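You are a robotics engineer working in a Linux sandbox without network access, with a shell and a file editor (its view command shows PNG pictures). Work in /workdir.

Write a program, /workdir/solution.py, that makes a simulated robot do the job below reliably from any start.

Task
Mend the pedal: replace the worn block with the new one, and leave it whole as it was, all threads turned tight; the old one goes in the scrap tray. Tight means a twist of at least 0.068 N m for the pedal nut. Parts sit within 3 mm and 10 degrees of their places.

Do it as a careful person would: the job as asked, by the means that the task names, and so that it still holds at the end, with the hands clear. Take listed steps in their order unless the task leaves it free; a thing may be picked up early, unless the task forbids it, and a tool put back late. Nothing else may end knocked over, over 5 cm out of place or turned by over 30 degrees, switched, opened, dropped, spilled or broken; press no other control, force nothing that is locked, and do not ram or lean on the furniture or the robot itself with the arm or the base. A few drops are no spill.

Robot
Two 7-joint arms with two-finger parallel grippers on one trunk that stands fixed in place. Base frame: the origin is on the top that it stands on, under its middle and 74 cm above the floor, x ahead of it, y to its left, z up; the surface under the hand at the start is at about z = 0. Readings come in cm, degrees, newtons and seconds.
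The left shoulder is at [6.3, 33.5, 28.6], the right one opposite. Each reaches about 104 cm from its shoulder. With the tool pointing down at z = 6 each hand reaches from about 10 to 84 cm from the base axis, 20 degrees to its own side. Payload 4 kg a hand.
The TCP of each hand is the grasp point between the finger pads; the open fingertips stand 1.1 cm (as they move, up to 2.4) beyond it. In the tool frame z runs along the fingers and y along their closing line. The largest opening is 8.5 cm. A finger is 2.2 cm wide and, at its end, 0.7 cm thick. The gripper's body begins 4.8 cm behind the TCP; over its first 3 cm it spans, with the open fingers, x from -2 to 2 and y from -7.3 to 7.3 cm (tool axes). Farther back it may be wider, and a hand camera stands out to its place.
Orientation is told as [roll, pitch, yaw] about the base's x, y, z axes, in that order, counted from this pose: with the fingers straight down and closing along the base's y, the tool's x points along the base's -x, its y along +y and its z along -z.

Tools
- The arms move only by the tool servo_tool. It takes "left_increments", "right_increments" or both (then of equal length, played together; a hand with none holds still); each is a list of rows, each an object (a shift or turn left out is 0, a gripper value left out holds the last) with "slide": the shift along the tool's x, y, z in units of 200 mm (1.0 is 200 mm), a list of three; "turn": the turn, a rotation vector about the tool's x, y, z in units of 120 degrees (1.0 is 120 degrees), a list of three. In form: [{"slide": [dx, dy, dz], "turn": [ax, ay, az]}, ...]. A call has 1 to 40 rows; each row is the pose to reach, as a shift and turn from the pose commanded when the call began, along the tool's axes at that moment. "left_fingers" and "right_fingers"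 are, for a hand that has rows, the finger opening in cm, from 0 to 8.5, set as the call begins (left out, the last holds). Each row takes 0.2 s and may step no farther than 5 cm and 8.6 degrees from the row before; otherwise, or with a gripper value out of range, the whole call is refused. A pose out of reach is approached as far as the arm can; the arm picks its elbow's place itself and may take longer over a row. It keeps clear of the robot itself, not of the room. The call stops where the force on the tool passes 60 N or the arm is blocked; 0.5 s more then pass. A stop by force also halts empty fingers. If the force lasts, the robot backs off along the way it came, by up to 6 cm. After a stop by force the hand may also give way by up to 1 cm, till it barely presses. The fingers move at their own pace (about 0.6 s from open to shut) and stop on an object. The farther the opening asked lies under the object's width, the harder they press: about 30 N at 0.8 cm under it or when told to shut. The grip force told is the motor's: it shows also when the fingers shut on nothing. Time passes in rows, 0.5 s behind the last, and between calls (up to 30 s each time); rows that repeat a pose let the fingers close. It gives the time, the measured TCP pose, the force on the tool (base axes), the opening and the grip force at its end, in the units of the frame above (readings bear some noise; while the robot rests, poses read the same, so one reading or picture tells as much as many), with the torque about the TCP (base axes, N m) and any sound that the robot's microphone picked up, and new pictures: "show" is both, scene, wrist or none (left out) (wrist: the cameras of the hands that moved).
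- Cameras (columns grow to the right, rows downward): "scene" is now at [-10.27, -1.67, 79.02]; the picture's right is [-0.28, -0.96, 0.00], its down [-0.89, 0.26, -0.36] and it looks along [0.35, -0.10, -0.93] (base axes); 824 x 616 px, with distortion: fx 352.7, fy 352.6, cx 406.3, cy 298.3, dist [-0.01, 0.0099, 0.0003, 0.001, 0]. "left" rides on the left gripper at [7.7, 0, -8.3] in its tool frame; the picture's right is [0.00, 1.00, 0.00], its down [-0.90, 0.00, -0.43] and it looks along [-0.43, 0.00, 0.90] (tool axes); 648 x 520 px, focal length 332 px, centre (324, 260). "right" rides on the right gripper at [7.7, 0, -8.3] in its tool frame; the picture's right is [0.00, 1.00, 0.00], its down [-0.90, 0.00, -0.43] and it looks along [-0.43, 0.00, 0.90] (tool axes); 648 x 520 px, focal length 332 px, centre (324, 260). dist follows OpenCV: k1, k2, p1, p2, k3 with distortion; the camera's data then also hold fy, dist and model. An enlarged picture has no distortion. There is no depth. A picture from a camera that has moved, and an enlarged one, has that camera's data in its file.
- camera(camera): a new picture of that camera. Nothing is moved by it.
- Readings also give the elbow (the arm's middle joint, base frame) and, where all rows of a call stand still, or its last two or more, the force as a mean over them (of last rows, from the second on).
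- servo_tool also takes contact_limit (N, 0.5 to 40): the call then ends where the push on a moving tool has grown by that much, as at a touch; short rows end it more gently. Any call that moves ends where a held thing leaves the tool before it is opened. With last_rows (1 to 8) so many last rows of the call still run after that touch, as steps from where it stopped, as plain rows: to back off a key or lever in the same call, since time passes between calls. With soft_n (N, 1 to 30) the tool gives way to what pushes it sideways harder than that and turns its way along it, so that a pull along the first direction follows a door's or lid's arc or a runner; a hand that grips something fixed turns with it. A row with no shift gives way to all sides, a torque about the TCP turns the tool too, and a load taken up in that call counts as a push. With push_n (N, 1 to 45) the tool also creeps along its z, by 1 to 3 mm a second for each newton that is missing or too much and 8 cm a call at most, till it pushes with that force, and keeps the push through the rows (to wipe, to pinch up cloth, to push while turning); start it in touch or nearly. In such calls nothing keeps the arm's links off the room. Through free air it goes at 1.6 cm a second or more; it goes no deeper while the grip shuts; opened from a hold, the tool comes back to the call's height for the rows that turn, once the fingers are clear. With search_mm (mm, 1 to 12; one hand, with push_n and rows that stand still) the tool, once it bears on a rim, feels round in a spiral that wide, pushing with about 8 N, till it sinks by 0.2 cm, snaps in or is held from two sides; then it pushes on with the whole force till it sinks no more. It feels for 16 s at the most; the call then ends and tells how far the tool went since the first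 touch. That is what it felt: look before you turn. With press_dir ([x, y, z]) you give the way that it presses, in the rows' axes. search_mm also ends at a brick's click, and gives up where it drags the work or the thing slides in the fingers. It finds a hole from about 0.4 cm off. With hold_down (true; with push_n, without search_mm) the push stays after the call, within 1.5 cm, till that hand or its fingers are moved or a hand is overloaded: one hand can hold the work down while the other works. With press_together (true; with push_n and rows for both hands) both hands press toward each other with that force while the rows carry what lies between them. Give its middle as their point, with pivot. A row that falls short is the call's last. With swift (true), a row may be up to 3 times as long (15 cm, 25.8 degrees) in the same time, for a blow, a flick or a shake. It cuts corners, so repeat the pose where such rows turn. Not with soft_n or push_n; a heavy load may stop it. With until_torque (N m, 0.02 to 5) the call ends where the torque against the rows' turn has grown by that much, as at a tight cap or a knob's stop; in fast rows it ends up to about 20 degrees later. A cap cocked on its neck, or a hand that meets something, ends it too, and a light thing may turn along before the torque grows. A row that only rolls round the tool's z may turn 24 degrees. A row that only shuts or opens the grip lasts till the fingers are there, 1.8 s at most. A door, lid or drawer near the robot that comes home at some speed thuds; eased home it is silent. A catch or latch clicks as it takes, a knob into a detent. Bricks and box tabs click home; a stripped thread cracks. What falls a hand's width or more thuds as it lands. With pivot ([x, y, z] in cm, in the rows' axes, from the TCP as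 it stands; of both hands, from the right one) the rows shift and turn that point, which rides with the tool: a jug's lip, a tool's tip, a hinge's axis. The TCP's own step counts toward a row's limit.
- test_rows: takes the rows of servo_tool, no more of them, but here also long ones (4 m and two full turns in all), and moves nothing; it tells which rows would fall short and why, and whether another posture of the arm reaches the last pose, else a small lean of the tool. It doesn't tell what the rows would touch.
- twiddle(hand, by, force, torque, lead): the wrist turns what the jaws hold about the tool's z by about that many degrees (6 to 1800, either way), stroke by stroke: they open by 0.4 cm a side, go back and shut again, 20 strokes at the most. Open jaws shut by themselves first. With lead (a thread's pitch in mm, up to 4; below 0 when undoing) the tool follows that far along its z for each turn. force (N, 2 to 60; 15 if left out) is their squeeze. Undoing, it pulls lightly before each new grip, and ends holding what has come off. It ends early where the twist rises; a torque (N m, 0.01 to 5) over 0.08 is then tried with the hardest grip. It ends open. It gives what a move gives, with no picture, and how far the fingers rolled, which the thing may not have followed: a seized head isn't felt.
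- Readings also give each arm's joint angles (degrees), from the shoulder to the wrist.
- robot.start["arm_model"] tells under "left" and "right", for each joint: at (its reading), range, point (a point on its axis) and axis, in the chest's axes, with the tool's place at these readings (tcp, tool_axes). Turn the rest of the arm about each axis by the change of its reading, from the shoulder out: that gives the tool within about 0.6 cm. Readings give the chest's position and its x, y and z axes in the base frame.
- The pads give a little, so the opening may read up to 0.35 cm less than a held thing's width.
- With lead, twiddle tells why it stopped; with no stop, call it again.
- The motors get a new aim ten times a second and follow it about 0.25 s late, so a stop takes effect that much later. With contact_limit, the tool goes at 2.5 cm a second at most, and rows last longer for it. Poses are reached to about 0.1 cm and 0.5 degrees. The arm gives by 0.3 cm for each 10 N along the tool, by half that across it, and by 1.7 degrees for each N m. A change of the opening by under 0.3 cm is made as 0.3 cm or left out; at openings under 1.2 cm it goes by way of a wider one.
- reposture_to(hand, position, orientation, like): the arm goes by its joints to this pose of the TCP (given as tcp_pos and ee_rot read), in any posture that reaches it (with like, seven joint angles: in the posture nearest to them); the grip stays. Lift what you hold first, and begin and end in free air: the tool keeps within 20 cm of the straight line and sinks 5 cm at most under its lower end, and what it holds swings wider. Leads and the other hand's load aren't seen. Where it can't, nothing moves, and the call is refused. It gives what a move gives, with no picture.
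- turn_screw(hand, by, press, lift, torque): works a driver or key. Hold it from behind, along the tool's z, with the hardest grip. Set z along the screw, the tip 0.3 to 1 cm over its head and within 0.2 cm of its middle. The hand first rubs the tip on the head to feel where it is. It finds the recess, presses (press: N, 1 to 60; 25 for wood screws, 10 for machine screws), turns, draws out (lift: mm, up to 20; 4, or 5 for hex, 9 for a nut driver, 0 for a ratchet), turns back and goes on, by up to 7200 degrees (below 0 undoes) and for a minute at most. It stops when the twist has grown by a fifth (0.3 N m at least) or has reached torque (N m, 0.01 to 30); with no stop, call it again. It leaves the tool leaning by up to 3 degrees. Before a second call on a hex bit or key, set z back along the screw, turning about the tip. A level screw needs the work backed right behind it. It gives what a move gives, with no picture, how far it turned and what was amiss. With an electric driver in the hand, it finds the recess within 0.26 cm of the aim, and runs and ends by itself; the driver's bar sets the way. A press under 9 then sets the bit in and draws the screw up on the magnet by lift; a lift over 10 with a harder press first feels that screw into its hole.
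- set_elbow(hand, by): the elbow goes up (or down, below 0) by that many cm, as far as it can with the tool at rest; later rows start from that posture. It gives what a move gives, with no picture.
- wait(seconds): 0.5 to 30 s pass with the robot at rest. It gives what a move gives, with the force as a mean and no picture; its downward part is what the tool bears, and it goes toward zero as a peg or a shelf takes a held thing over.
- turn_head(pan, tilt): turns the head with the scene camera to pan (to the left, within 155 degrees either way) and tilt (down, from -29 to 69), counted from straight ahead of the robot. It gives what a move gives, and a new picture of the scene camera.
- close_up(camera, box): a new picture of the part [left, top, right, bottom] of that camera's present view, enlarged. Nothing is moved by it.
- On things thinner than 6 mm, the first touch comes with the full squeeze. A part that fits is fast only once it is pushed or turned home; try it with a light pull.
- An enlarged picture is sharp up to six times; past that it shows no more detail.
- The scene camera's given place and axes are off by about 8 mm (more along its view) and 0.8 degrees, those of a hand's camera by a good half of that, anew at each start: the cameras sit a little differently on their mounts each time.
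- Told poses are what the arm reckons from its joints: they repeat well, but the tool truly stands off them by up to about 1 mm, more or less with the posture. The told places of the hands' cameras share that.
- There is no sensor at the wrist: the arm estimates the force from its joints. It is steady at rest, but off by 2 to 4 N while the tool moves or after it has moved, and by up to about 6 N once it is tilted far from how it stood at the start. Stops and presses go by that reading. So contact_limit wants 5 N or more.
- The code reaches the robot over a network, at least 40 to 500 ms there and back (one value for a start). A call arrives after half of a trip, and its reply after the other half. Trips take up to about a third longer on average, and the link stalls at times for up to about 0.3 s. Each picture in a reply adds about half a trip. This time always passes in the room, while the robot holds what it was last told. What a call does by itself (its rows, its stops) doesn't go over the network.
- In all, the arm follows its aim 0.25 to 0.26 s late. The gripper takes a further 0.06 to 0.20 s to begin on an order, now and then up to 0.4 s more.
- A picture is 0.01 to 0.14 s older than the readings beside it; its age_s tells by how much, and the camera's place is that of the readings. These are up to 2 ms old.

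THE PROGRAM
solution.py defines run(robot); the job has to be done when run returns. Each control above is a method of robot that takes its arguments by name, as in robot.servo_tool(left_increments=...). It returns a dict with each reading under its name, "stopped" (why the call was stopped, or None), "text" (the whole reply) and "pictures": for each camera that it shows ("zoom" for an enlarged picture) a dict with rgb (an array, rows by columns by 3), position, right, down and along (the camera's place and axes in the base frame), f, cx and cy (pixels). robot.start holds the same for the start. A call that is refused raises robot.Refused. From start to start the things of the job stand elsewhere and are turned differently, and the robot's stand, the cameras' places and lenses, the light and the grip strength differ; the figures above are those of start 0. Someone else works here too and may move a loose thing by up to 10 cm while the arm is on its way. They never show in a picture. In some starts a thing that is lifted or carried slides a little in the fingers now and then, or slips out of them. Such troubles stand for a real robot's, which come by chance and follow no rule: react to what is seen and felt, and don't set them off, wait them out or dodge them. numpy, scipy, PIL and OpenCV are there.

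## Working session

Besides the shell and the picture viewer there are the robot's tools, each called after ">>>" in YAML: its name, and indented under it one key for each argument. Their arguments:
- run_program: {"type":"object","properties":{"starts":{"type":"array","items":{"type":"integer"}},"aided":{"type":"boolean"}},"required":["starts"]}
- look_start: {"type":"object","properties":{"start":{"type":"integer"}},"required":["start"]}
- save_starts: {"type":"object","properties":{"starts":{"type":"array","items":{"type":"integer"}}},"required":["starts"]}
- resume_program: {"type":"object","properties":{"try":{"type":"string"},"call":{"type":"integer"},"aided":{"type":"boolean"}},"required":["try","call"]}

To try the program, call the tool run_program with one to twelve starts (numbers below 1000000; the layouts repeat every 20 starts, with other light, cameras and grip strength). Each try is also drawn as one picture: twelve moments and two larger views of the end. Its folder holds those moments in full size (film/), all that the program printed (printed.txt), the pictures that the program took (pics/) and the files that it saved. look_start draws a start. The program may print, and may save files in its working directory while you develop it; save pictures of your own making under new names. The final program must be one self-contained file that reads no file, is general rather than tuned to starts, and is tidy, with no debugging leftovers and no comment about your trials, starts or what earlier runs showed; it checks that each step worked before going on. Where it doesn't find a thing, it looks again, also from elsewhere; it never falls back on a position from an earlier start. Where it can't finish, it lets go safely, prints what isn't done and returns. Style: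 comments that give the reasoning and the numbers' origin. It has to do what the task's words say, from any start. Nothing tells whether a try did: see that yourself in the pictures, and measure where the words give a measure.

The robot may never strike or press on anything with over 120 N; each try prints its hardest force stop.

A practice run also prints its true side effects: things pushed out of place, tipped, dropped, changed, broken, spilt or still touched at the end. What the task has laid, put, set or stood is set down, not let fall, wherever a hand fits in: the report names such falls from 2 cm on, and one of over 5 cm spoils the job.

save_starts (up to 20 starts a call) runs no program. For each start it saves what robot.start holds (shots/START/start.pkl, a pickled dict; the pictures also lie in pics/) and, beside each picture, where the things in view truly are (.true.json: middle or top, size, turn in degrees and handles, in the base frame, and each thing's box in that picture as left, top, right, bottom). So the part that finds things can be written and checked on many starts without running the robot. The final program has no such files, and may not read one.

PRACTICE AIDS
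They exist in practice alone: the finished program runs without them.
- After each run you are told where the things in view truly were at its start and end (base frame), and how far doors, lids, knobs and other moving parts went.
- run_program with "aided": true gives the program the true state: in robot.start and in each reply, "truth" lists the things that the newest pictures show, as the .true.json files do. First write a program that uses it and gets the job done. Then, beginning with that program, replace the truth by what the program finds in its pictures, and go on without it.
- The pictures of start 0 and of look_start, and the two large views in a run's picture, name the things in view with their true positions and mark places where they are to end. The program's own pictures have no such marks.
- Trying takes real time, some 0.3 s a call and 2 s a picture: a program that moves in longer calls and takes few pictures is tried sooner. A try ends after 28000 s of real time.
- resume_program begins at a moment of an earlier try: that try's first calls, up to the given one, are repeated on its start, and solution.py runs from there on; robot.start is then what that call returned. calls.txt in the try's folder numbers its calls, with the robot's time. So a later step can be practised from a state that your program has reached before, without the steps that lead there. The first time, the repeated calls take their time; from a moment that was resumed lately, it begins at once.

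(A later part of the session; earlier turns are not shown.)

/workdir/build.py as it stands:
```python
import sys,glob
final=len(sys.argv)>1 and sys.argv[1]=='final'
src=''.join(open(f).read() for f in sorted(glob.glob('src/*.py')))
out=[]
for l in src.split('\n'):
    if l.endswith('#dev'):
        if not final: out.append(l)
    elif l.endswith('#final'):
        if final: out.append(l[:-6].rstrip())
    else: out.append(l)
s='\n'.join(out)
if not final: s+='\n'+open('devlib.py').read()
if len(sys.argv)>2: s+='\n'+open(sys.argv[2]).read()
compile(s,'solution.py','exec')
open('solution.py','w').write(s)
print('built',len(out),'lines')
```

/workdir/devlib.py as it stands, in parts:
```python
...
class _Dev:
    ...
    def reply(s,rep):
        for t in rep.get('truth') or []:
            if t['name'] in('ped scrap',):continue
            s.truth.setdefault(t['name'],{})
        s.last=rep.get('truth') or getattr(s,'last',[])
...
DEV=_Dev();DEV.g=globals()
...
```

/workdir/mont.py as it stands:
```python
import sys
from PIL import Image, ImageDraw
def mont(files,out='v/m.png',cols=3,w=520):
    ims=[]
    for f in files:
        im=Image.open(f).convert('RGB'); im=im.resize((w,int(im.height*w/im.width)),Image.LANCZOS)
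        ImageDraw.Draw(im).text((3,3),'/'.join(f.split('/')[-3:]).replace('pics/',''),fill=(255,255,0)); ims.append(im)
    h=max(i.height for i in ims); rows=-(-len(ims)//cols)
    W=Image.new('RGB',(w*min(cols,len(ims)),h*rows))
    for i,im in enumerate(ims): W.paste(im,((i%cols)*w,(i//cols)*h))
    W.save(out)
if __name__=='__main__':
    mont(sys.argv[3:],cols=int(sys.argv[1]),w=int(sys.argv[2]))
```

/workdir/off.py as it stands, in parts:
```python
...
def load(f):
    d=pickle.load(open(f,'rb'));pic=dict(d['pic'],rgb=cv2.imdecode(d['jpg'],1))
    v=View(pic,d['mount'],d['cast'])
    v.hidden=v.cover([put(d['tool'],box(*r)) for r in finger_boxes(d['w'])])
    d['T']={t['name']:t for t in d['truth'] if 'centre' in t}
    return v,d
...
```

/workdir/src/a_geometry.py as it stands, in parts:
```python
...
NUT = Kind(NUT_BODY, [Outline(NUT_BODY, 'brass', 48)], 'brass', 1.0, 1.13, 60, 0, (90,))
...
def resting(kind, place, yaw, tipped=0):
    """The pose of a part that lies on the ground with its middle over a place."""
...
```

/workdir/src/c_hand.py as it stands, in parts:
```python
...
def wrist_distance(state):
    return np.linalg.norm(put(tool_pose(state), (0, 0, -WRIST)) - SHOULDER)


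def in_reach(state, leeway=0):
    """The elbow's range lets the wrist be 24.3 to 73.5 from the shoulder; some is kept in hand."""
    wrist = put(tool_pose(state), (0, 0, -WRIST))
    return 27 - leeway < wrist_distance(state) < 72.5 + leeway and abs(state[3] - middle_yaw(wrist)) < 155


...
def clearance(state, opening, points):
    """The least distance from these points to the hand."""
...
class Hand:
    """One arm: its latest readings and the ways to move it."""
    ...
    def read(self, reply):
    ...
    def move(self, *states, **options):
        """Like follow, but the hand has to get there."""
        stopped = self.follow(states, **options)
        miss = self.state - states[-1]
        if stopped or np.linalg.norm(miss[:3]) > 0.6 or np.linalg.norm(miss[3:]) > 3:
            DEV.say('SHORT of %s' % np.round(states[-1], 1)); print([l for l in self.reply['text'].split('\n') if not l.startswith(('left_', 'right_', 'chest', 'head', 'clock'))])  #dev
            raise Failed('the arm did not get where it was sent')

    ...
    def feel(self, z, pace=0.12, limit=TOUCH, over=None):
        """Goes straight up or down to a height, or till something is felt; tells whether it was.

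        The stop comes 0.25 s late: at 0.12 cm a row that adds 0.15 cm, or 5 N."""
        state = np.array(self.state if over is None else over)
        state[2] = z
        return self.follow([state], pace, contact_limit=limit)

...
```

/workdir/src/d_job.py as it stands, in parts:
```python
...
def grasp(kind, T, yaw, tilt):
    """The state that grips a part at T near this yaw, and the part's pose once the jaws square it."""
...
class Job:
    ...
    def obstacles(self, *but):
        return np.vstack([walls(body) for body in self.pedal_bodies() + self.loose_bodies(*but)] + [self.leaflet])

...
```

View /workdir/v/m.png

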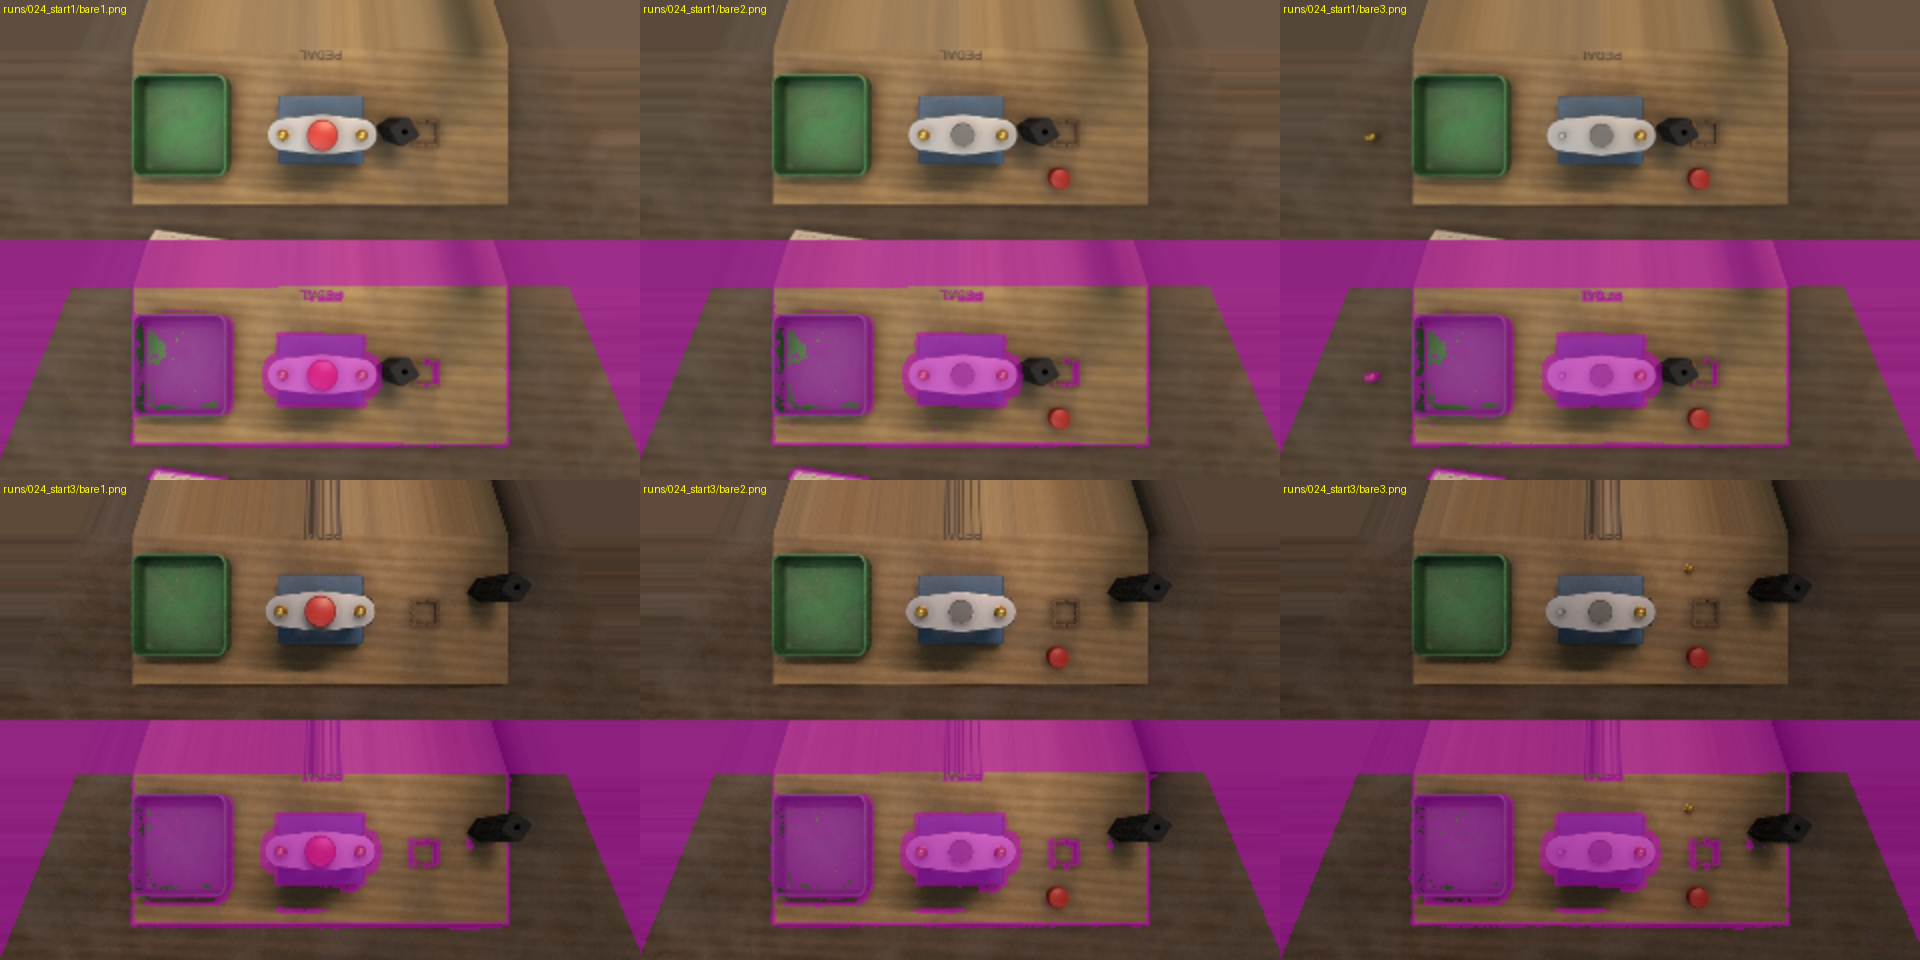

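```bash
cd /workdir && cat > /tmp/x.py <<'E'
def run(robot):
    job=Job.__new__(Job); job.robot=robot; job.held=None; DEV.job=job
    h=job.hand=Hand(robot,'right')
    print(h.state, h.joints)
    s=h.state.copy()
    for k in range(6):
        st=h.feel(1.9,over=s)
        print(st,np.round(h.state,2),h.force,[l for l in h.reply['text'].split('\n') if not l.startswith(('left_', 'right_', 'chest', 'head'))])
    for k in range(5):
        h.move(s)
        st=h.feel(1.9,over=s)
        print('again',st,np.round(h.state,2),h.force)
E
python3 build.py dev /tmp/x.py
```

```text
built 1391 lines
```

>>> resume_program:
  try: "runs/024_start1"
  call: 94
  aided: true

```text
start 1: the program ran to its end; ended at 252 s after 16 calls; force stops 0; side effects: ped nut1 is still touched; picture: runs/025_start1/film.png
truly, at the start (base frame, cm): rubber block middle [23.5, 16.3, 9.4], turned -90.0 degrees; new block middle [23.5, 21.4, 4.7], turned 31.0 degrees; end plate middle [23.5, 13.0, 13.3], turned -90.0 degrees; pedal nut middle [23.5, 16.3, 14.0], turned -90.0 degrees; pedal nut middle [23.5, 9.7, 14.0], turned -90.0 degrees; pedal cap middle [23.5, 13.0, 14.2], turned -90.0 degrees; worn block middle [23.5, 9.7, 9.4], turned -90.0 degrees; ped scrap top [23.0, -3.5, 1.3], turned -90.0 degrees; pedal leaflet middle [48.8, 11.6, 13.3], turned -98.0 degrees; scrap tray middle [23.0, -3.5, 2.3], turned -90.0 degrees; pedal body middle [23.5, 13.0, 7.5], turned -90.0 degrees; pedal board middle [23.0, 13.0, 0.8], turned -90.0 degrees
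truly, at the end (base frame, cm): rubber block middle [23.5, 16.3, 9.4], turned -90.0 degrees; new block middle [23.5, 21.4, 4.7], turned 31.0 degrees; end plate middle [23.5, 13.0, 13.3], turned -90.0 degrees; pedal nut middle [23.5, 16.3, 14.0], turned -90.0 degrees; pedal nut middle [23.5, -12.9, 0.6], turned 0.0 degrees; pedal cap middle [29.5, 25.1, 1.6], turned 0.0 degrees; worn block middle [23.5, 9.7, 9.4], turned -90.0 degrees; ped scrap top [23.0, -3.5, 1.3], turned -90.0 degrees; scrap tray middle [23.0, -3.5, 2.3], turned -90.0 degrees; pedal body middle [23.5, 13.0, 7.5], turned -90.0 degrees; pedal board middle [23.0, 13.0, 0.8], turned -90.0 degrees; pedal leaflet middle [48.8, 11.6, 13.3], turned -98.0 degrees
[ 23.51       -12.68         4.54       -89.8888531   -6.40000967] [41.2, 30.4, -16.1, 133.7, 28.8, 25.0, 7.6]
True [ 23.48 -12.68   2.59 -89.85  -6.5 ] [-1.8 -0.7  1. ] ['clock: 217.6', "right joints allow a turn about the tool's z of: [290.0, -220.0]", "stopped in row 20 (right hand): the force on the tool changed by as much as was asked; the commanded pose now lies on the row's line, as far along as the tool got"]
True [ 23.47 -12.71   2.59 -89.89  -6.4 ] [-1.9 -1.6 -0.2] ['clock: 219.0', "right joints allow a turn about the tool's z of: [290.0, -220.0]", "stopped in row 3 (right hand): the force on the tool changed by as much as was asked; the commanded pose now lies on the row's line, as far along as the tool got"]
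True [ 23.47 -12.69   2.59 -89.89  -6.4 ] [-2.9 -1.2  0.1] ['clock: 220.4', "right joints allow a turn about the tool's z of: [290.0, -220.0]", "stopped in row 3 (right hand): the force on the tool changed by as much as was asked; the commanded pose now lies on the row's line, as far along as the tool got"]
True [ 23.47 -12.7    2.59 -89.89  -6.4 ] [-2.1 -0.7 -0.6] ['clock: 221.8', "right joints allow a turn about the tool's z of: [290.0, -220.0]", "stopped in row 3 (right hand): the force on the tool changed by as much as was asked; the commanded pose now lies on the row's line, as far along as the tool got"]
True [ 23.47 -12.7    2.59 -89.89  -6.4 ] [-2.5 -0.2 -1.4] ['clock: 223.2', "right joints allow a turn about the tool's z of: [290.0, -220.0]", "stopped in row 3 (right hand): the force on the tool changed by as much as was asked; the commanded pose now lies on the row's line, as far along as the tool got"]
True [ 23.47 -12.67   2.58 -89.85  -6.5 ] [-3.   0.7 -1.3] ['clock: 224.5', "right joints allow a turn about the tool's z of: [290.0, -220.0]", "stopped in row 3 (right hand): the force on the tool changed by as much as was asked; the commanded pose now lies on the row's line, as far along as the tool got"]
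again True [ 23.51 -12.7    2.56 -89.89  -6.4 ] [-1.9 -0.3 -0.1]
again True [ 23.49 -12.72   3.4  -89.89  -6.4 ] [-1.7 -1.4  0.6]
again True [ 23.57 -12.69   2.57 -89.89  -6.4 ] [-0.7 -0.6  0.2]
again True [ 23.53 -12.7    2.56 -89.89  -6.4 ] [-0.3 -0.3 -0.7]
again True [ 23.47 -12.66   2.57 -89.85  -6.5 ] [-1.6 -1.1  0.1]
```

```bash
cd /workdir && grep -n 'set down second nut' -A4 runs/024_start1/printed.txt | cut -c1-200; grep -n 'seated end plate' -A12 runs/024_start1/printed.txt | cut -c1-200; grep -v '^      fit#\|in hand \(before\|firm\)\|pull dz\|truth' runs/024_start3/printed.txt | cut -c1-250 | head -120
```

```text
96:[ 372.3] set down second nut: p [ 27.62 -15.08   2.53] yaw -0.0 tilt -0.1 w 1.01 F [-0.1 -0.9 -2.9] el [27.19, -23.6, 63.7]  
97-      fit#44 NUT q 1.00 seen 1.00 at [ 27.59 -15.14   0.15] yaw -0.5 tilt 2.0
98-      fit#45 NUT q 0.65 seen 1.00 at [ 27.29 -15.23   0.31] yaw -78.0 tilt 91.0
99-      truth pedal nut [27.6, -15.1, 0.6] y90 t0 | pedal nut [24.5, -15.8, 0.5] y26 t90
100-      fit#46 BLOCK q 0.88 seen 0.89 at [23.61 21.45 -0.03] yaw 31.2 tilt 1.2
187:[ 510.7] seated end plate True: over home -0.00: p [23.58 12.93 15.53] yaw -90.1 tilt -0.2 w 3.41 F [-1.1 -1.7  0.2] el [19.7, -13.29, 63.19]  end plate [23.6, 12.9, 13.4] y-90 t0 | pedal body [23
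188-      fit#78 NUT q 0.50 seen 1.00 at [ 24.49 -15.23   1.31] yaw 41.2 tilt 0.8
189-      fit#79 NUT q 0.96 seen 1.00 at [ 24.68 -16.01   1.12] yaw 22.1 tilt 89.8
190-      truth pedal nut [27.6, -15.1, 0.6] y90 t0 | pedal nut [24.5, -15.8, 0.5] y26 t90
191-Not done: there is no room to grasp the first nut.
192-~~~~~~~~~~~~^^^^^^^^^^^^^^^^^^
193-  File "solution.py", line 1325, in persist
194-    if step(name):
195-       ~~~~^^^^^^
196-  File "solution.py", line 1361, in refit
197-    self.pick_up(name)
198-    ~~~~~~~~~~~~^^^^^^
199-  File "solution.py", line 1052, in pick_up
   left parked [25.96 55.37 50.03] [17.4, -2.5, 63.4, 71.9, 2.3, 109.1, -133.2] [5.1, 34.19, 70.6]
   cal [ 0.84  0.19  0.    0.    0.    0.29  0.13  0.18  1.87  0.13  0.13 -0.3 ] misses [0.36 0.81] cast [ 0.02 -0.03]
   paler -1.2854354
[  29.9] touched top, error -0.01: p [23.48  7.99 17.29] yaw -90.2 tilt 0.1 w 0.00 F [-1.1 -0.1  2.1] el [14.4, -16.19, 66.2]  
[  41.7] closed on cap: p [23.5   7.91 16.29] yaw -90.0 tilt 0.0 w 2.60 F [-0.2  0.5  0.5] el [14.59, -15.79, 65.99]  
   HEARD ['heard: pop']
[  44.0] lifted cap: p [23.47  7.94 18.48] yaw -90.0 tilt 0.0 w 2.60 F [-0.3  0.5 -1.6] el [14.12, -16.8, 66.6]  pedal cap [23.5, 8.0, 16.4] y-90 t0 | pedal body [23.5, 8.0, 7.5] y-90 t0
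   spot for end plate [  25.5   35.9    3.2 -150.     0. ] need 2
   spot for cap [29.6 19.9  3.7  0.  -0. ] need 2
      in hand loose [-0.07 -0.04  2.82] rot [ 0.4 -8.8 -0.5] SLIDSEEN
[  54.6] set down cap: p [29.88 19.9   3.81] yaw 0.1 tilt 8.7 w 2.60 F [ 1.  -0.2  1.9] el [29.59, -6.31, 51.0]  
[ 170.3]    undone in 12: p [23.48  4.64 17.4 ] yaw -0.1 tilt -0.0 w 1.00 F [ 0.6 -1.6 -1.2] el [28.1, -22.89, 63.01]  pedal nut [23.5, 11.3, 14.0] y-90 t0 | pedal nut [23.4, 4.6, 15.4] y-90 t0
   spot for end plate [ 27.5  26.9   3.2 -30.    0. ] need 2
   spot for first nut [ 18.6  18.9   3.4 -90.   -0. ] need 2
      in hand loose [0.17 0.01 2.27] rot [ 0.1 -6.8 -0.5] SLIDSEEN
[ 182.7] set down first nut: p [18.49 18.5   3.46] yaw -89.7 tilt 7.0 w 1.00 F [-0.4 -0.5  2.2] el [22.4, -6.59, 56.99]  
[ 302.1]    undone in 12: p [23.51 11.2  17.35] yaw 0.1 tilt -0.2 w 1.00 F [ 1.1  0.5 -0.8] el [26.0, -16.91, 61.89]  pedal nut [23.5, 11.2, 15.5] y-90 t0 | pedal nut [18.5, 18.9, 1.5] y-180 t0
   spot for end plate [  25.5   35.9    3.2 -150.     0. ] need 2
   spot for second nut [29.5 25.9  3.4  0.  -0.1] need 2
      in hand loose [-0.07 -0.06  2.56] rot [ 0.3  3.5 -0.6] 
[ 313.2] set down second nut: p [29.48 25.92  3.33] yaw 0.1 tilt -0.2 w 1.00 F [ 0.  -0.6  1.7] el [29.1, -2.79, 46.68]  
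[ 328.6] closed on end plate: p [23.52  7.84 15.21] yaw -90.0 tilt -0.1 w 3.40 F [0.3 0.9 2.6] el [19.9, -17.1, 65.01]  
[ 331.1] lifted end plate: p [23.56  7.85 17.76] yaw -90.0 tilt -0.2 w 3.40 F [ 1.4 -0.3 -1. ] el [19.4, -18.23, 65.61]  end plate [23.5, 7.9, 15.9] y-90 t0 | pedal body [23.5, 7.9, 7.5] y-90 t0
   spot for end plate [ 2.55e+01  3.59e+01  3.20e+00 -1.50e+02 -1.00e-01] need 2
      in hand loose [0.04 0.02 2.05] rot [0.1 0.  0. ] 
[ 342.6] set down end plate: p [25.45 35.82  2.29] yaw -150.1 tilt -0.1 w 3.40 F [-0.1 -0.5  3.5] el [18.59, 5.71, 39.21]  
[ 359.5] closed on worn block: p [23.5   4.56 13.56] yaw -90.2 tilt 0.4 w 2.28 F [ 0.5 -0.   2.8] el [19.41, -18.49, 65.7]  
[ 363.4] lifted worn block: p [23.53  4.6  23.73] yaw -90.3 tilt 0.4 w 2.28 F [ 0.3 -0.8 -1.3] el [16.31, -23.09, 68.2]  rubber block [23.5, 11.2, 9.4] y-90 t0 | new block [21.2, 27.8, 4.7] y-34 t0 | worn block [23.5, 4.7, 19.5] y-90 t0 | pedal body 
      in hand loose [-0.89 -0.02  8.41] rot [ 0.5 -3.9 -0.4] SLIDSEEN
[ 374.7] set down worn block: p [23.07 -7.96  9.34] yaw -89.7 tilt 4.1 w 2.28 F [0.2 1.  1.6] el [18.39, -24.4, 67.91]  
   grasp new block [  21.2   28.2    7.8 -124.2    0. ] room 5.7
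[ 389.6] closed on new block: p [21.26 27.81  8.86] yaw -124.3 tilt 0.0 w 2.28 F [-0.5 -0.9  0.6] el [18.59, -0.81, 52.6]  
      in hand loose [-0.43 -0.    8.21] rot [-0.2 -0.9 -0.5] 
      in hand loose [-0.36  0.02  8.2 ] rot [-0.1 -0.6 -0.8] 
[ 411.1] lowered new block: over home 1.70: p [23.5   4.71 15.32] yaw -88.8 tilt -0.4 w 2.28 F [1.  1.2 1.1] el [19.41, -19.2, 66.0]  rubber block [23.5, 11.2, 9.4] y-90 t0 | new block [23.5, 4.6, 11.2] y1 t0 | worn block [23.1, -7.4, 5.1] y-90 t0 | 
[ 430.2] searched new block: over home -0.09: p [23.33  4.19 13.53] yaw -88.2 tilt 0.0 w 2.28 F [0.2 0.7 5.1] el [19.59, -18.71, 65.8]  rubber block [22.7, 10.8, 9.4] y-84 t0 | new block [23.4, 4.1, 9.4] y2 t0 | worn block [23.1, -7.4, 5.1] y-90 t0 |
[ 431.4] seated new block True: over home -0.09: p [23.34  4.19 13.53] yaw -88.3 tilt 0.0 w 2.28 F [0.4 1.3 0.8] el [19.61, -18.7, 65.7]  rubber block [22.7, 10.7, 9.4] y-84 t0 | new block [23.3, 4.1, 9.4] y2 t0 | worn block [23.1, -7.4, 5.1] y-90 t0
   grasp end plate [25.5 35.9  2.2 30.   0. ] room 4.3
[ 444.7] touched ground, error 0.04: p [25.55 35.94  2.06] yaw 30.1 tilt -0.1 w 4.96 F [0.  0.8 0.7] el [22.19, 4.91, 37.0]  
[ 446.0] closed on end plate: p [25.64 36.    2.29] yaw 30.0 tilt -0.2 w 3.40 F [ 0.4 -0.4  2.7] el [22.21, 4.91, 37.1]  
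      in hand loose [ 0.09 -0.    2.32] rot [0.1 0.2 0. ] 
      in hand loose [0.13 0.   2.3 ] rot [ 0.1  0.2 -0. ] 
[ 458.8] lowered end plate: over home 0.01: p [23.1  7.3 15.5] yaw -84.5 tilt -0.1 w 3.40 F [-1.1 -0.9  1.6] el [19.7, -17.59, 65.3]  end plate [23.1, 7.5, 13.4] y96 t0 | pedal body [23.0, 7.5, 7.5] y-84 t0
[ 458.8] seated end plate True: over home 0.01: p [23.1  7.3 15.5] yaw -84.5 tilt -0.1 w 3.40 F [-1.1 -0.9  1.6] el [19.7, -17.59, 65.3]  end plate [23.1, 7.5, 13.4] y96 t0 | pedal body [23.0, 7.5, 7.5] y-84 t0
   grasp first nut [ 18.5  18.9   3.3 -89.7   0. ] room 2.0
[ 470.7] touched ground, error -0.12: p [18.5  18.9   3.24] yaw -89.6 tilt -0.0 w 2.64 F [-0.6 -0.5  3.4] el [19.91, -4.01, 55.7]  
[ 472.1] closed on first nut: p [18.52 18.91  3.31] yaw -89.6 tilt 0.1 w 1.00 F [0.1 0.3 2. ] el [19.9, -4.0, 55.81]  
      in hand loose [ 0.12 -0.    2.17] rot [-0.1 -7.  -0.5] 
      in hand loose [-0.08 -0.03  2.5 ] rot [-0.2  2.8 -1. ] 
[ 482.6]    offered nut, sunk 0.10: p [23.37  4.16 16.51] yaw 22.8 tilt 0.3 w 1.00 F [ 0.6 -0.8  0.9] el [26.91, -22.6, 63.6]  pedal nut [29.5, 25.9, 1.5] y-90 t0 | pedal nut [23.4, 4.2, 14.6] y-67 t0
[ 490.3]    started, sunk 0.19: p [23.46  4.09 16.42] yaw -247.5 tilt 0.0 w 1.00 F [-2.3 -0.3  3.1] el [10.98, -16.81, 67.11]  pedal nut [29.5, 25.9, 1.5] y-90 t0 | pedal nut [23.4, 4.2, 14.6] y23 t0
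[ 497.1]    back, off [ 0.02 -0.06 -0.14 -0.    0.3 ]: p [23.44  4.07 15.9 ] yaw -7.2 tilt 0.3 w 1.72 F [0.2 0.  0. ] el [29.7, -22.81, 61.9]  
[ 502.6]    tighten 1/0 twist 0.11 grip 26: p [23.41  4.14 16.01] yaw -187.1 tilt 0.2 w 1.00 F [ 1.7 -0.3 -0.7] el [6.29, -13.99, 66.09]  pedal nut [29.5, 25.9, 1.5] y-90 t0 | pedal nut [23.4, 4.2, 14.5] y-157 t0 | pedal body [23.1, 7.5, 7.5] y-84 t0
[ 510.5]    tighten 2/0 twist 0.09 grip 25: p [23.38  4.15 15.92] yaw -187.2 tilt 0.1 w 1.00 F [-0.5 -0.8  1. ] el [5.29, -13.4, 65.8]  pedal nut [29.5, 25.9, 1.5] y-90 t0 | pedal nut [23.4, 4.2, 14.5] y23 t0 | pedal body [23.1, 7.5, 7.5] y-84 t0
[ 518.6]    tighten 3/0 twist 0.02 grip 26: p [23.36  4.13 16.02] yaw -187.3 tilt 0.1 w 1.00 F [-0.6 -0.6 -0.1] el [5.39, -13.61, 65.9]  pedal nut [29.5, 25.9, 1.5] y-90 t0 | pedal nut [23.4, 4.2, 14.4] y-157 t0 | pedal body [23.1, 7.5, 7.5] y-84 t0
[ 526.5]    tighten 4/0 twist 0.16 grip 26: p [23.36  4.14 16.02] yaw -187.3 tilt 0.3 w 1.00 F [ 0.2 -0.8  0.4] el [5.38, -13.59, 65.89]  pedal nut [29.5, 25.9, 1.5] y-90 t0 | pedal nut [23.4, 4.2, 14.4] y23 t0 | pedal body [23.1, 7.5, 7.5] y-84 t0
[ 534.5]    tighten 5/0 twist 0.18 grip 25: p [23.35  4.14 15.94] yaw -187.0 tilt 0.1 w 1.00 F [1.8 0.4 0.9] el [5.41, -13.5, 65.91]  pedal nut [29.5, 25.9, 1.5] y-90 t0 | pedal nut [23.4, 4.2, 14.3] y-157 t0 | pedal body [23.1, 7.5, 7.5] y-84 t0
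[ 542.2]    tighten 6/0 twist -0.01 grip 26: p [23.37  4.15 15.97] yaw -187.1 tilt 0.4 w 1.00 F [ 0.7 -1.3  1.6] el [5.41, -13.41, 65.8]  pedal nut [29.5, 25.9, 1.5] y-90 t0 | pedal nut [23.4, 4.2, 14.3] y23 t0 | pedal body [23.1, 7.5, 7.5] y-84 t0
[ 549.9]    tighten 7/0 twist 0.16 grip 25: p [23.39  4.14 15.9 ] yaw -187.2 tilt 0.1 w 1.00 F [ 0.  -2.1 -0.4] el [6.31, -14.01, 66.09]  pedal nut [29.5, 25.9, 1.5] y-90 t0 | pedal nut [23.4, 4.2, 14.2] y-157 t0 | pedal body [23.1, 7.5, 7.5] y-84 t0
[ 557.9]    tighten 8/0 twist 0.09 grip 26: p [23.4   4.14 16.02] yaw -187.3 tilt 0.2 w 1.00 F [0.1 0.  1.7] el [5.59, -13.59, 65.89]  pedal nut [29.5, 26.0, 1.5] y-90 t0 | pedal nut [23.4, 4.2, 14.2] y23 t0 | pedal body [23.1, 7.5, 7.5] y-84 t0
[ 572.8]    tighten 9/8 twist 0.03 grip 26: p [23.35  4.16 15.92] yaw -187.1 tilt 0.3 w 1.00 F [-0.9  0.1 -1.7] el [15.1, -18.51, 67.02]  pedal nut [29.5, 26.0, 1.5] y-90 t0 | pedal nut [23.4, 4.2, 14.1] y-157 t0 | pedal body [23.1, 7.5, 7.5] y-84 t0
[ 587.9]    tighten 10/8 twist 0.09 grip 25: p [23.39  4.15 15.95] yaw -187.1 tilt 0.4 w 1.00 F [-0.1 -0.6  0.7] el [16.39, -19.19, 67.0]  pedal nut [29.5, 26.0, 1.5] y-90 t0 | pedal nut [23.4, 4.2, 14.1] y23 t0 | pedal body [23.1, 7.5, 7.5] y-84 t0
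[ 602.9]    tighten 11/8 twist 0.19 grip 26: p [23.41  4.14 15.92] yaw -186.9 tilt 0.1 w 1.04 F [ 0.1 -1.2  0.3] el [16.8, -19.2, 66.9]  pedal nut [29.5, 26.0, 1.5] y-90 t0 | pedal nut [23.4, 4.2, 14.0] y-152 t0 | pedal body [23.1, 7.5, 7.5] y-84 t0
[ 610.9]    tighten 12/2 twist 0.19 grip 26: p [23.38  4.14 15.99] yaw -66.9 tilt 0.0 w 1.09 F [-0.3 -0.2  0. ] el [25.5, -22.0, 64.3]  pedal nut [29.5, 25.9, 1.5] y-90 t0 | pedal nut [23.4, 4.2, 14.0] y152 t0 | pedal body [23.1, 7.5, 7.5] y-84 t0
[ 617.9] touched top, error -0.07: p [23.39  4.19 16.95] yaw -66.9 tilt -0.1 w 0.00 F [-0.7 -2.4  1.3] el [25.08, -22.41, 64.61]  
   grasp second nut [29.5 25.9  3.4 -0.4  0. ] room 2.0
[ 624.2] elbow raised by 5.5: p [29.51 25.86 12.93] yaw -0.6 tilt 0.0 w 2.60 F [-0.5  0.4  0.4] el [22.78, -3.39, 53.3]  
[ 630.4] touched ground, error -0.04: p [29.5  25.9   3.23] yaw 0.3 tilt -0.1 w 2.60 F [ 0.3 -0.3  2.1] el [24.24, -1.23, 49.29]  
[ 631.7] closed on second nut: p [29.5  25.9   3.27] yaw 0.8 tilt -0.1 w 1.00 F [ 0.4 -0.7  2.7] el [24.24, -1.23, 49.29]  
      in hand loose [-0.1  -0.01  2.71] rot [ 0.  10.8  0. ] 
      in hand loose [ 0.01 -0.02  2.47] rot [-0.1  4.  -0.4] 
[ 640.4]    offered nut, sunk 0.06: p [22.78 10.74 16.5 ] yaw 23.2 tilt 0.0 w 1.00 F [-0.9 -1.   2.3] el [20.41, -15.69, 64.1]  pedal nut [22.8, 10.8, 14.6] y-67 t0 | pedal nut [23.4, 4.2, 14.0] y152 t0
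[ 648.1]    started, sunk 0.16: p [22.79 10.72 16.4 ] yaw -247.4 tilt -0.1 w 1.00 F [-0.5  0.   3. ] el [5.31, -9.79, 63.7]  pedal nut [22.8, 10.7, 14.6] y23 t0 | pedal nut [23.4, 4.2, 14.0] y152 t0
[ 655.0]    back, off [-0.01 -0.02 -0.16  0.1  -0.1 ]: p [22.77 10.67 15.88] yaw -7.0 tilt -0.1 w 1.72 F [ 0.8 -0.1  0.4] el [26.01, -16.79, 61.91]  
[ 660.4]    tighten 1/0 twist 0.18 grip 26: p [22.75 10.73 15.99] yaw -187.6 tilt 0.1 w 1.00 F [-2.4 -2.9 -0.2] el [3.6, -8.61, 62.81]  pedal nut [22.8, 10.8, 14.5] y-158 t0 | pedal nut [23.4, 4.2, 14.0] y152 t0 | pedal body [23.1, 7.5, 7.5] y-85 t0
[ 664.3]    back, off [0.11 0.07 0.03 0.2  0.1 ]: p [22.89 10.76 16.07] yaw -7.4 tilt 0.1 w 1.72 F [-0.6  0.7  0.7] el [25.11, -16.8, 62.4]  
[ 669.7]    tighten 2/0 twist 0.04 grip 26: p [22.8  10.7  16.01] yaw -187.8 tilt 0.1 w 1.00 F [-0.4  0.4  0.8] el [3.69, -8.61, 62.81]  pedal nut [22.8, 10.7, 14.5] y22 t0 | pedal nut [23.4, 4.2, 14.0] y152 t0 | pedal body [23.1, 7.5, 7.5] y-85 t0
[ 673.6]    back, off [-0.01 -0.06 -0.14  0.1   0.  ]: p [22.77 10.63 15.9 ] yaw -7.7 tilt 0.0 w 1.72 F [ 1.2  1.  -2.2] el [25.19, -16.72, 62.29]  
[ 679.1]    tighten 3/0 twist 0.03 grip 26: p [22.82 10.7  16.  ] yaw -187.8 tilt -0.3 w 1.00 F [ 0.1 -1.1  0. ] el [3.9, -8.5, 62.8]  pedal nut [22.8, 10.7, 14.4] y-158 t0 | pedal nut [23.4, 4.2, 14.0] y152 t0 | pedal body [23.1, 7.5, 7.5] y-85 t0
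[ 686.9]    tighten 4/0 twist 0.00 grip 25: p [22.84 10.7  15.96] yaw -188.1 tilt -0.1 w 1.00 F [ 2.9 -1.   0.4] el [3.89, -8.61, 62.8]  pedal nut [22.8, 10.7, 14.4] y22 t0 | pedal nut [23.4, 4.2, 14.0] y152 t0 | pedal body [23.1, 7.5, 7.5] y-85 t0
[ 695.0]    tighten 5/0 twist 0.03 grip 26: p [22.77 10.7  15.91] yaw -187.8 tilt -0.3 w 1.00 F [ 2.  -0.6  0.1] el [4.01, -8.61, 62.8]  pedal nut [22.8, 10.7, 14.3] y-158 t0 | pedal nut [23.4, 4.2, 14.0] y152 t0 | pedal body [23.1, 7.5, 7.5] y-85 t0
[ 702.8]    tighten 6/0 twist 0.21 grip 26: p [22.8  10.68 15.98] yaw -188.2 tilt -0.1 w 1.00 F [3.7 0.3 0. ] el [4.01, -8.71, 62.92]  pedal nut [22.8, 10.7, 14.3] y23 t0 | pedal nut [23.4, 4.2, 14.0] y152 t0 | pedal body [23.1, 7.5, 7.5] y-85 t0
[ 710.9]    tighten 7/0 twist -0.04 grip 26: p [22.75 10.73 15.96] yaw -187.7 tilt -0.1 w 1.00 F [ 0.  -1.6 -0.7] el [4.3, -8.78, 62.99]  pedal nut [22.8, 10.8, 14.2] y-157 t0 | pedal nut [23.4, 4.2, 14.0] y152 t0 | pedal body [23.1, 7.5, 7.5] y-85 t
[ 714.8]    back, off [ 0.02  0.06 -0.16 -0.1   0.  ]: p [22.8  10.75 15.88] yaw -7.8 tilt 0.0 w 1.72 F [-1.4  0.4 -0.2] el [25.88, -16.61, 61.89]  
[ 720.2]    tighten 8/0 twist 0.18 grip 25: p [22.75 10.72 15.97] yaw -187.5 tilt -0.4 w 1.00 F [-0.3 -0.2 -0.6] el [4.59, -9.1, 63.2]  pedal nut [22.7, 10.8, 14.2] y23 t0 | pedal nut [23.4, 4.2, 14.0] y152 t0 | pedal body [23.1, 7.5, 7.5] y-85 t0
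[ 735.3]    tighten 9/8 twist 0.08 grip 26: p [22.78 10.73 15.94] yaw -187.6 tilt -0.2 w 1.00 F [-0.6 -0.3  0.2] el [13.91, -13.31, 64.91]  pedal nut [22.8, 10.7, 14.1] y-157 t0 | pedal nut [23.4, 4.2, 14.0] y152 t0 | pedal body [23.1, 7.5, 7.5] y-85
[ 750.5]    tighten 10/8 twist 0.00 grip 25: p [22.77 10.72 15.94] yaw -187.4 tilt -0.3 w 1.00 F [0.8 0.5 0.1] el [14.31, -13.6, 65.0]  pedal nut [22.8, 10.7, 14.1] y23 t0 | pedal nut [23.4, 4.2, 14.0] y152 t0 | pedal body [23.1, 7.5, 7.5] y-85 t0
[ 763.4]    tighten 11/6 twist 0.07 grip 27: p [22.77 10.72 15.95] yaw -147.1 tilt -0.0 w 1.09 F [ 1.  -1.9  1.9] el [17.02, -14.51, 64.8]  pedal nut [22.7, 10.7, 14.0] y-107 t0 | pedal nut [23.4, 4.2, 14.0] y152 t0 | pedal body [23.1, 7.5, 7.5] y-85
[ 770.8] touched top, error -0.11: p [22.73 10.78 16.91] yaw -147.4 tilt -0.2 w 0.00 F [ 0.2 -0.6  0.1] el [16.81, -14.72, 64.9]  
   grasp cap [29.4 19.9  3.6  0.3  0. ] room 2.1
[ 783.3] touched ground, error 0.04: p [29.47 19.95  3.05] yaw -0.2 tilt -0.1 w 4.23 F [0.  0.  2.5] el [31.21, -6.99, 50.09]  
[ 785.4] closed on cap: p [29.48 19.82  3.71] yaw 0.8 tilt -0.2 w 2.60 F [-1.1 -0.2 -0.6] el [31.19, -7.27, 50.4]  
      in hand loose [-0.12 -0.01  2.79] rot [  0.  -12.6   0.1] 
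      in hand loose [-0.1   0.03  2.79] rot [  0.1 -13.1  -0.4] 
[ 796.5] lowered cap: over home 0.07: p [23.1   7.47 16.41] yaw -84.0 tilt -0.4 w 2.60 F [-0.4 -0.3  3.5] el [20.01, -17.98, 65.31]  pedal cap [23.1, 7.5, 14.3] y-85 t0 | pedal body [23.1, 7.5, 7.5] y-85 t0
   HEARD ['heard: snap']
[ 799.2] seated cap True: over home -0.07: p [23.05  7.43 16.27] yaw -83.9 tilt -0.3 w 2.60 F [0.6 0.  0.7] el [19.83, -17.92, 65.42]  pedal cap [23.1, 7.5, 14.2] y-85 t0 | pedal body [23.1, 7.5, 7.5] y-85 t0
The pedal is mended.
                                                                                                                                                                                                                                                          
```

```bash
cd /workdir && cat off.py; ls runs/024_start1/k*.pkl | tail -3; cat > /tmp/t.py <<'E'
exec(open('off.py').read())
import glob,pickle
d=pickle.load(open(sorted(glob.glob('runs/024_start1/k*.pkl'))[-1],'rb'))
j=Job.__new__(Job); j.pedal=d['pedal']; j.lying=d['lying']; j.held=None
j.leaflet=j.pedal[:3, 3] + [(10 + 0.36 * h, y, h) for h in range(-1, 27) for y in range(-36, 37, 2)]
print({k:np.round(v[:3,3],1) for k,v in j.lying.items()})
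T=resting(NUT,(24.2,-16.2,0.6),22,90)
pts=j.obstacles('first nut')
for yaw in(-158,22):
  for tilt in (0,-15,15,-30,30):
    s,sq=grasp(NUT,T,yaw,tilt); print(np.round(s,1),in_reach(s),round(wrist_distance(s),1),round(clearance(s,2.6,pts),2))
E
python3 /tmp/t.py
```

```text
import pickle,sys,glob,json,time
exec(''.join(open(f).read() for f in ('src/a_geometry.py','src/b_vision.py','src/c_hand.py','src/d_job.py','devlib.py')).replace("DEV.reply(reply)","pass"))
DEV.save=False;DEV.quiet=True
np.set_printoptions(precision=2,suppress=True,linewidth=200)
def load(f):
    d=pickle.load(open(f,'rb'));pic=dict(d['pic'],rgb=cv2.imdecode(d['jpg'],1))
    v=View(pic,d['mount'],d['cast'])
    v.hidden=v.cover([put(d['tool'],box(*r)) for r in finger_boxes(d['w'])])
    d['T']={t['name']:t for t in d['truth'] if 'centre' in t}
    return v,d
def show(v,kind,T,f='v/o.png'): cv2.imwrite(f,DEV.overlay(v,kind,T)[...,::-1])
runs/024_start1/k047_f076.pkl
runs/024_start1/k048_f078.pkl
runs/024_start1/k049_f078.pkl
{'cap': array([29.6, 25. ,  0.9]), 'second nut': array([ 27.6, -15.1,   0.2]), 'tray': array([23.1, -3.3,  1.5]), 'worn block': array([23.1, -2.9,  0.7])}
[  24.4  -16.1    3.  -158.     0. ] False 25.7 1.84
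[  24.7  -16.     3.2 -158.   -15. ] True 33.3 0.28
[  24.2  -16.2    3.2 -158.    15. ] False 18.3 1.6
[  25.   -15.9    3.3 -158.   -30. ] True 40.6 0.0
[  23.9  -16.3    3.3 -158.    30. ] False 11.9 1.52
[ 24.4 -16.1   3.   22.    0. ] False 25.7 1.84
[ 24.2 -16.2   3.2  22.  -15. ] False 18.3 1.6
[ 24.7 -16.    3.2  22.   15. ] False 33.3 1.94
[ 23.9 -16.3   3.3  22.  -30. ] False 11.9 1.52
[ 25.  -15.9   3.3  22.   30. ] False 40.6 0.0
```

```bash
cd /workdir && for r in 024_start1 024_start3; do grep -B2 -A3 'in hand before' runs/$r/printed.txt | grep -v '^--' | awk '{printf "%s", $0; if (NR%6==0) print ""}' | sed -E 's/ +/ /g; s/fit#[0-9]+//g; s/seen ([0-9.]+) at \[[^]]*\] yaw [-0-9.]+ tilt [0-9.]+/s\1/g; s/in hand//g' | cut -c1-260; done
```

```text
  CAP q 0.91 s0.78  CAP q 0.91 s0.78  before [0.03 0. 2.9 ] rot [-0. 0.2 -0. ]  firm [ 0.05 -0.08 2.98] rot [-0. 0.2 -0.5]  loose [-0.06 -0.08 2.97] rot [ 0. -10.3 -0.5] SLIDSEEN truth pedal cap foot~[ 0.13 -0. 2.96] t0 (hand tilt 0)
  NUT q 1.00 s0.56  NUT q 1.00 s0.56  before [ 0.03 -0.06 2.5 ] rot [-0.2 0. 0. ]  firm [0.02 0. 2.47] rot [-0.1 0. -0.5]  loose [-0.06 0.01 2.64] rot [-0.2 6.6 -0.5] SLIDSEEN truth pedal nut foot~[0.06 0.01 2.55] t1 (hand tilt -0)
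  NUT q 1.00 s0.56  NUT q 1.00 s0.56  before [-0.02 -0.05 2.44] rot [ 0.2 0. -0. ]  firm [ 0.01 -0.03 2.44] rot [ 0.2 -0. -0.5]  loose [-0.01 -0.03 2.47] rot [ 0.2 1. -0.5] truth pedal nut foot~[-0.07 0.07 2.58] t0 (hand tilt -0)
  PLATE q 0.87 s0.86  PLATE q 0.87 s0.86  before [0.01 0. 1.94] rot [-0.1 0.1 -0. ]  firm [0.01 0.02 1.95] rot [-0.4 0.2 -0.1]  loose [0.01 0.02 1.95] rot [-0.6 0.3 -0.1] truth end plate foot~[ 0.04 -0.05 1.99] t2 (hand tilt -0)
  WORN q 0.54 s0.65  WORN q 0.80 s0.66  before [-0.03 0. 7.87] rot [ 0.1 0. -0.1]  firm [-0.06 0. 7.92] rot [ 0.1 -0. -0.4]  loose [-0.71 0.04 8.35] rot [ 0. -1.7 -0.3] SLIDSEEN truth worn block foot~[0.06 0. 7.87] t0 (hand tilt 0)
  BLOCK q 0.69 s0.65  BLOCK q 0.76 s0.64  before [-0. -0. 7.98] rot [-0.2 -0.1 0.4]  firm [-0.07 0.03 7.99] rot [-0.3 0. -0.1]  loose [-0.46 0.02 8.16] rot [-0.2 -1.7 -0.2] truth new block foot~[ 0.1 -0.03 7.96] t0 (hand tilt -0)
  BLOCK q 0.72 s0.65  BLOCK q 0.81 s0.65  before [-0.07 0.03 7.99] rot [-0.3 0. -0.1]  firm [-0.06 0.02 8.01] rot [ 0.1 0.1 -0.5]  loose [-0.22 0.05 8.13] rot [ 0. -0.2 -0.4] truth new block foot~[0.11 0.04 7.98] t0 (hand tilt -0)
  PLATE q 0.86 s0.90  PLATE q 0.86 s0.90  before [-0.02 0. 2.3 ] rot [ 0.1 -0.2 0.2]  firm [-0. 0.04 2.32] rot [ 0.1 -0. 0.1]  loose [-0.01 0.04 2.32] rot [0.1 0.1 0.1] truth end plate foot~[-0.04 -0.02 2.32] t0 (hand tilt 0)
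  PLATE q 0.95 s0.90  PLATE q 0.95 s0.90  before [-0. 0.04 2.32] rot [ 0.1 -0. 0.1]  firm [-0.02 0.05 2.3 ] rot [ 0.1 -0.1 0.1]  loose [-0.01 0.06 2.29] rot [ 0.1 -0. 0.1] truth end plate foot~[0.04 0.01 2.37] t0 (hand tilt 0)
  CAP q 0.93 s0.77  CAP q 0.96 s0.75  before [0.03 0. 2.8 ] rot [ 0.3 -0. 0. ]  firm [ 0. -0.04 2.84] rot [ 0.3 0. -0.5]  loose [-0.07 -0.04 2.82] rot [ 0.4 -8.8 -0.5] SLIDSEEN truth pedal cap foot~[0.05 0.05 2.8 ] t0 (hand tilt 0)
  NUT q 0.78 s0.56  NUT q 0.80 s0.52  before [-0.02 -0.05 2.54] rot [ 0.1 0. -0. ]  firm [0.03 0. 2.52] rot [ 0.1 0. -0.5]  loose [0.17 0.01 2.27] rot [ 0.1 -6.8 -0.5] SLIDSEEN truth pedal nut foot~[ 0.1 -0.02 2.56] t0 (hand tilt 0)
  NUT q 0.94 s0.73  NUT q 0.94 s0.73  before [ 0.01 -0.05 2.46] rot [ 0.3 0.1 -0. ]  firm [-0.01 -0.06 2.45] rot [ 0.3 0.1 -0.5]  loose [-0.07 -0.06 2.56] rot [ 0.3 3.5 -0.6] truth pedal nut foot~[0.05 0.04 2.42] t1 (hand tilt -0)
  PLATE q 0.91 s0.85  PLATE q 0.91 s0.85  before [0.04 0. 2.02] rot [0.2 0.1 0.1]  firm [0.04 0.02 2.05] rot [0.1 0.1 0. ]  loose [0.04 0.02 2.05] rot [0.1 0. 0. ] truth end plate foot~[ 0.07 -0.05 2. ] t0 (hand tilt -0)
  WORN q 0.59 s0.64  WORN q 0.69 s0.63  before [-0.03 0. 7.97] rot [ 0.1 -0.4 -0.1]  firm [-0.01 -0.06 7.99] rot [ 0.7 -0.3 -0.6]  loose [-0.89 -0.02 8.41] rot [ 0.5 -3.9 -0.4] SLIDSEEN truth worn block foot~[0.04 0.05 8.01] t0 (hand tilt 1)
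  BLOCK q 0.45 s0.62  BLOCK q 0.87 s0.63  before [-0.08 0. 8.02] rot [-0.1 -0. -0.1]  firm [-0.39 -0.01 8. ] rot [-0. 0.1 -0.6]  loose [-0.43 -0. 8.21] rot [-0.2 -0.9 -0.5] truth new block foot~[-0.08 -0.03 7.98] t0 (hand tilt -0)
  BLOCK q 0.72 s0.64  BLOCK q 0.81 s0.64  before [-0.39 -0.01 8. ] rot [-0. 0.1 -0.6]  firm [-0.1 -0.02 8.03] rot [ 0.1 0.1 -1. ]  loose [-0.36 0.02 8.2 ] rot [-0.1 -0.6 -0.8] truth new block foot~[-0.04 -0.05 7.99] t0 (hand tilt 0)
  PLATE q 0.90 s0.87  PLATE q 0.90 s0.87  before [0.15 0. 2.3 ] rot [-0. 0.2 -0. ]  firm [ 0.1 -0. 2.31] rot [0. 0.2 0. ]  loose [ 0.09 -0. 2.32] rot [0.1 0.2 0. ] truth end plate foot~[0.13 0.08 2.25] t0 (hand tilt -0)
  PLATE q 0.90 s0.87  PLATE q 0.93 s0.87  before [ 0.1 -0. 2.31] rot [0. 0.2 0. ]  firm [0.13 0. 2.3 ] rot [ 0.1 0.2 -0. ]  loose [0.13 0. 2.3 ] rot [ 0.1 0.2 -0. ] truth end plate foot~[ 0.15 -0.03 2.26] t0 (hand tilt -0)
  NUT q 0.85 s0.54  NUT q 0.84 s0.52  before [-0.01 -0. 2.44] rot [-0.1 -0.1 -0. ]  firm [-0.03 -0. 2.44] rot [-0.1 -0.1 -0.5]  loose [ 0.12 -0. 2.17] rot [-0.1 -7. -0.5] truth pedal nut foot~[0. 0. 2.39] t0 (hand tilt -0)
  NUT q 0.89 s0.58  NUT q 1.00 s0.58  before [-0.03 -0. 2.44] rot [-0.1 -0.1 -0.5]  firm [-0.05 -0.03 2.42] rot [-0.2 -0.1 -1. ]  loose [-0.08 -0.03 2.5 ] rot [-0.2 2.8 -1. ] truth pedal nut foot~[-0.03 0.04 2.49] t0 (hand tilt -0)
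  NUT q 1.00 s0.54  NUT q 0.89 s0.56  before [ 0.03 -0. 2.41] rot [0. 0.1 0.5]  firm [ 0.04 -0. 2.4 ] rot [0. 0.1 0. ]  loose [-0.1 -0.01 2.71] rot [ 0. 10.8 0. ] truth pedal nut foot~[0.01 0. 2.42] t0 (hand tilt 0)
  NUT q 0.92 s0.54  NUT q 0.92 s0.54  before [ 0.04 -0. 2.4 ] rot [0. 0.1 0. ]  firm [ 0.05 -0.02 2.38] rot [-0. 0.1 -0.4]  loose [ 0.01 -0.02 2.47] rot [-0.1 4. -0.4] truth pedal nut foot~[-0.01 -0.01 2.39] t0 (hand tilt -0)
  CAP q 0.93 s0.77  CAP q 0.87 s0.78  before [0.03 0. 2.85] rot [0. 0.2 0.6]  firm [-0.05 -0.01 2.86] rot [0. 0.2 0.1]  loose [-0.12 -0.01 2.79] rot [ 0. -12.6 0.1] truth pedal cap foot~[0.07 0.05 2.81] t0 (hand tilt -0)
  CAP q 0.98 s0.77  CAP q 0.89 s0.75  before [-0.05 -0.01 2.86] rot [0. 0.2 0.1]  firm [-0.02 0.02 2.86] rot [ 0. 0.3 -0.4]  loose [-0.1 0.03 2.79] rot [ 0.1 -13.1 -0.4] truth pedal cap foot~[0.05 0.02 2.75] t0 (hand tilt 0)
```

```bash
cd /workdir && grep -n 'BLOCK q 0.45\|WORN q 0.59\|WORN q 0.54\|BLOCK q 0.69' runs/024_start[13]/printed.txt | cut -c1-120; f() { n=$(grep -o "fit#[0-9]* $2" runs/$1/printed.txt | head -1 | grep -o '[0-9]*' | head -1); ls runs/$1/f$(printf %03d $n)_* runs/$1/f$(printf %03d $((n+1)))_*; }; python3 mont.py 2 800 $(f 024_start3 'BLOCK q 0.45') $(f 024_start1 'WORN q 0.54')
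```

```text
runs/024_start1/printed.txt:130:      fit#58 WORN q 0.54 seen 0.65 at [22.98 -3.32  4.75] yaw -90.0 tilt 0.4
runs/024_start1/printed.txt:148:      fit#66 BLOCK q 0.69 seen 0.65 at [23.76 21.29  3.37] yaw -58.6 tilt 0.5
runs/024_start3/printed.txt:126:      fit#58 WORN q 0.59 seen 0.64 at [23.01 -8.2   4.72] yaw -89.5 tilt 0.5
runs/024_start3/printed.txt:144:      fit#66 BLOCK q 0.45 seen 0.62 at [21.03 27.43  3.38] yaw -123.7 tilt 0.2
```

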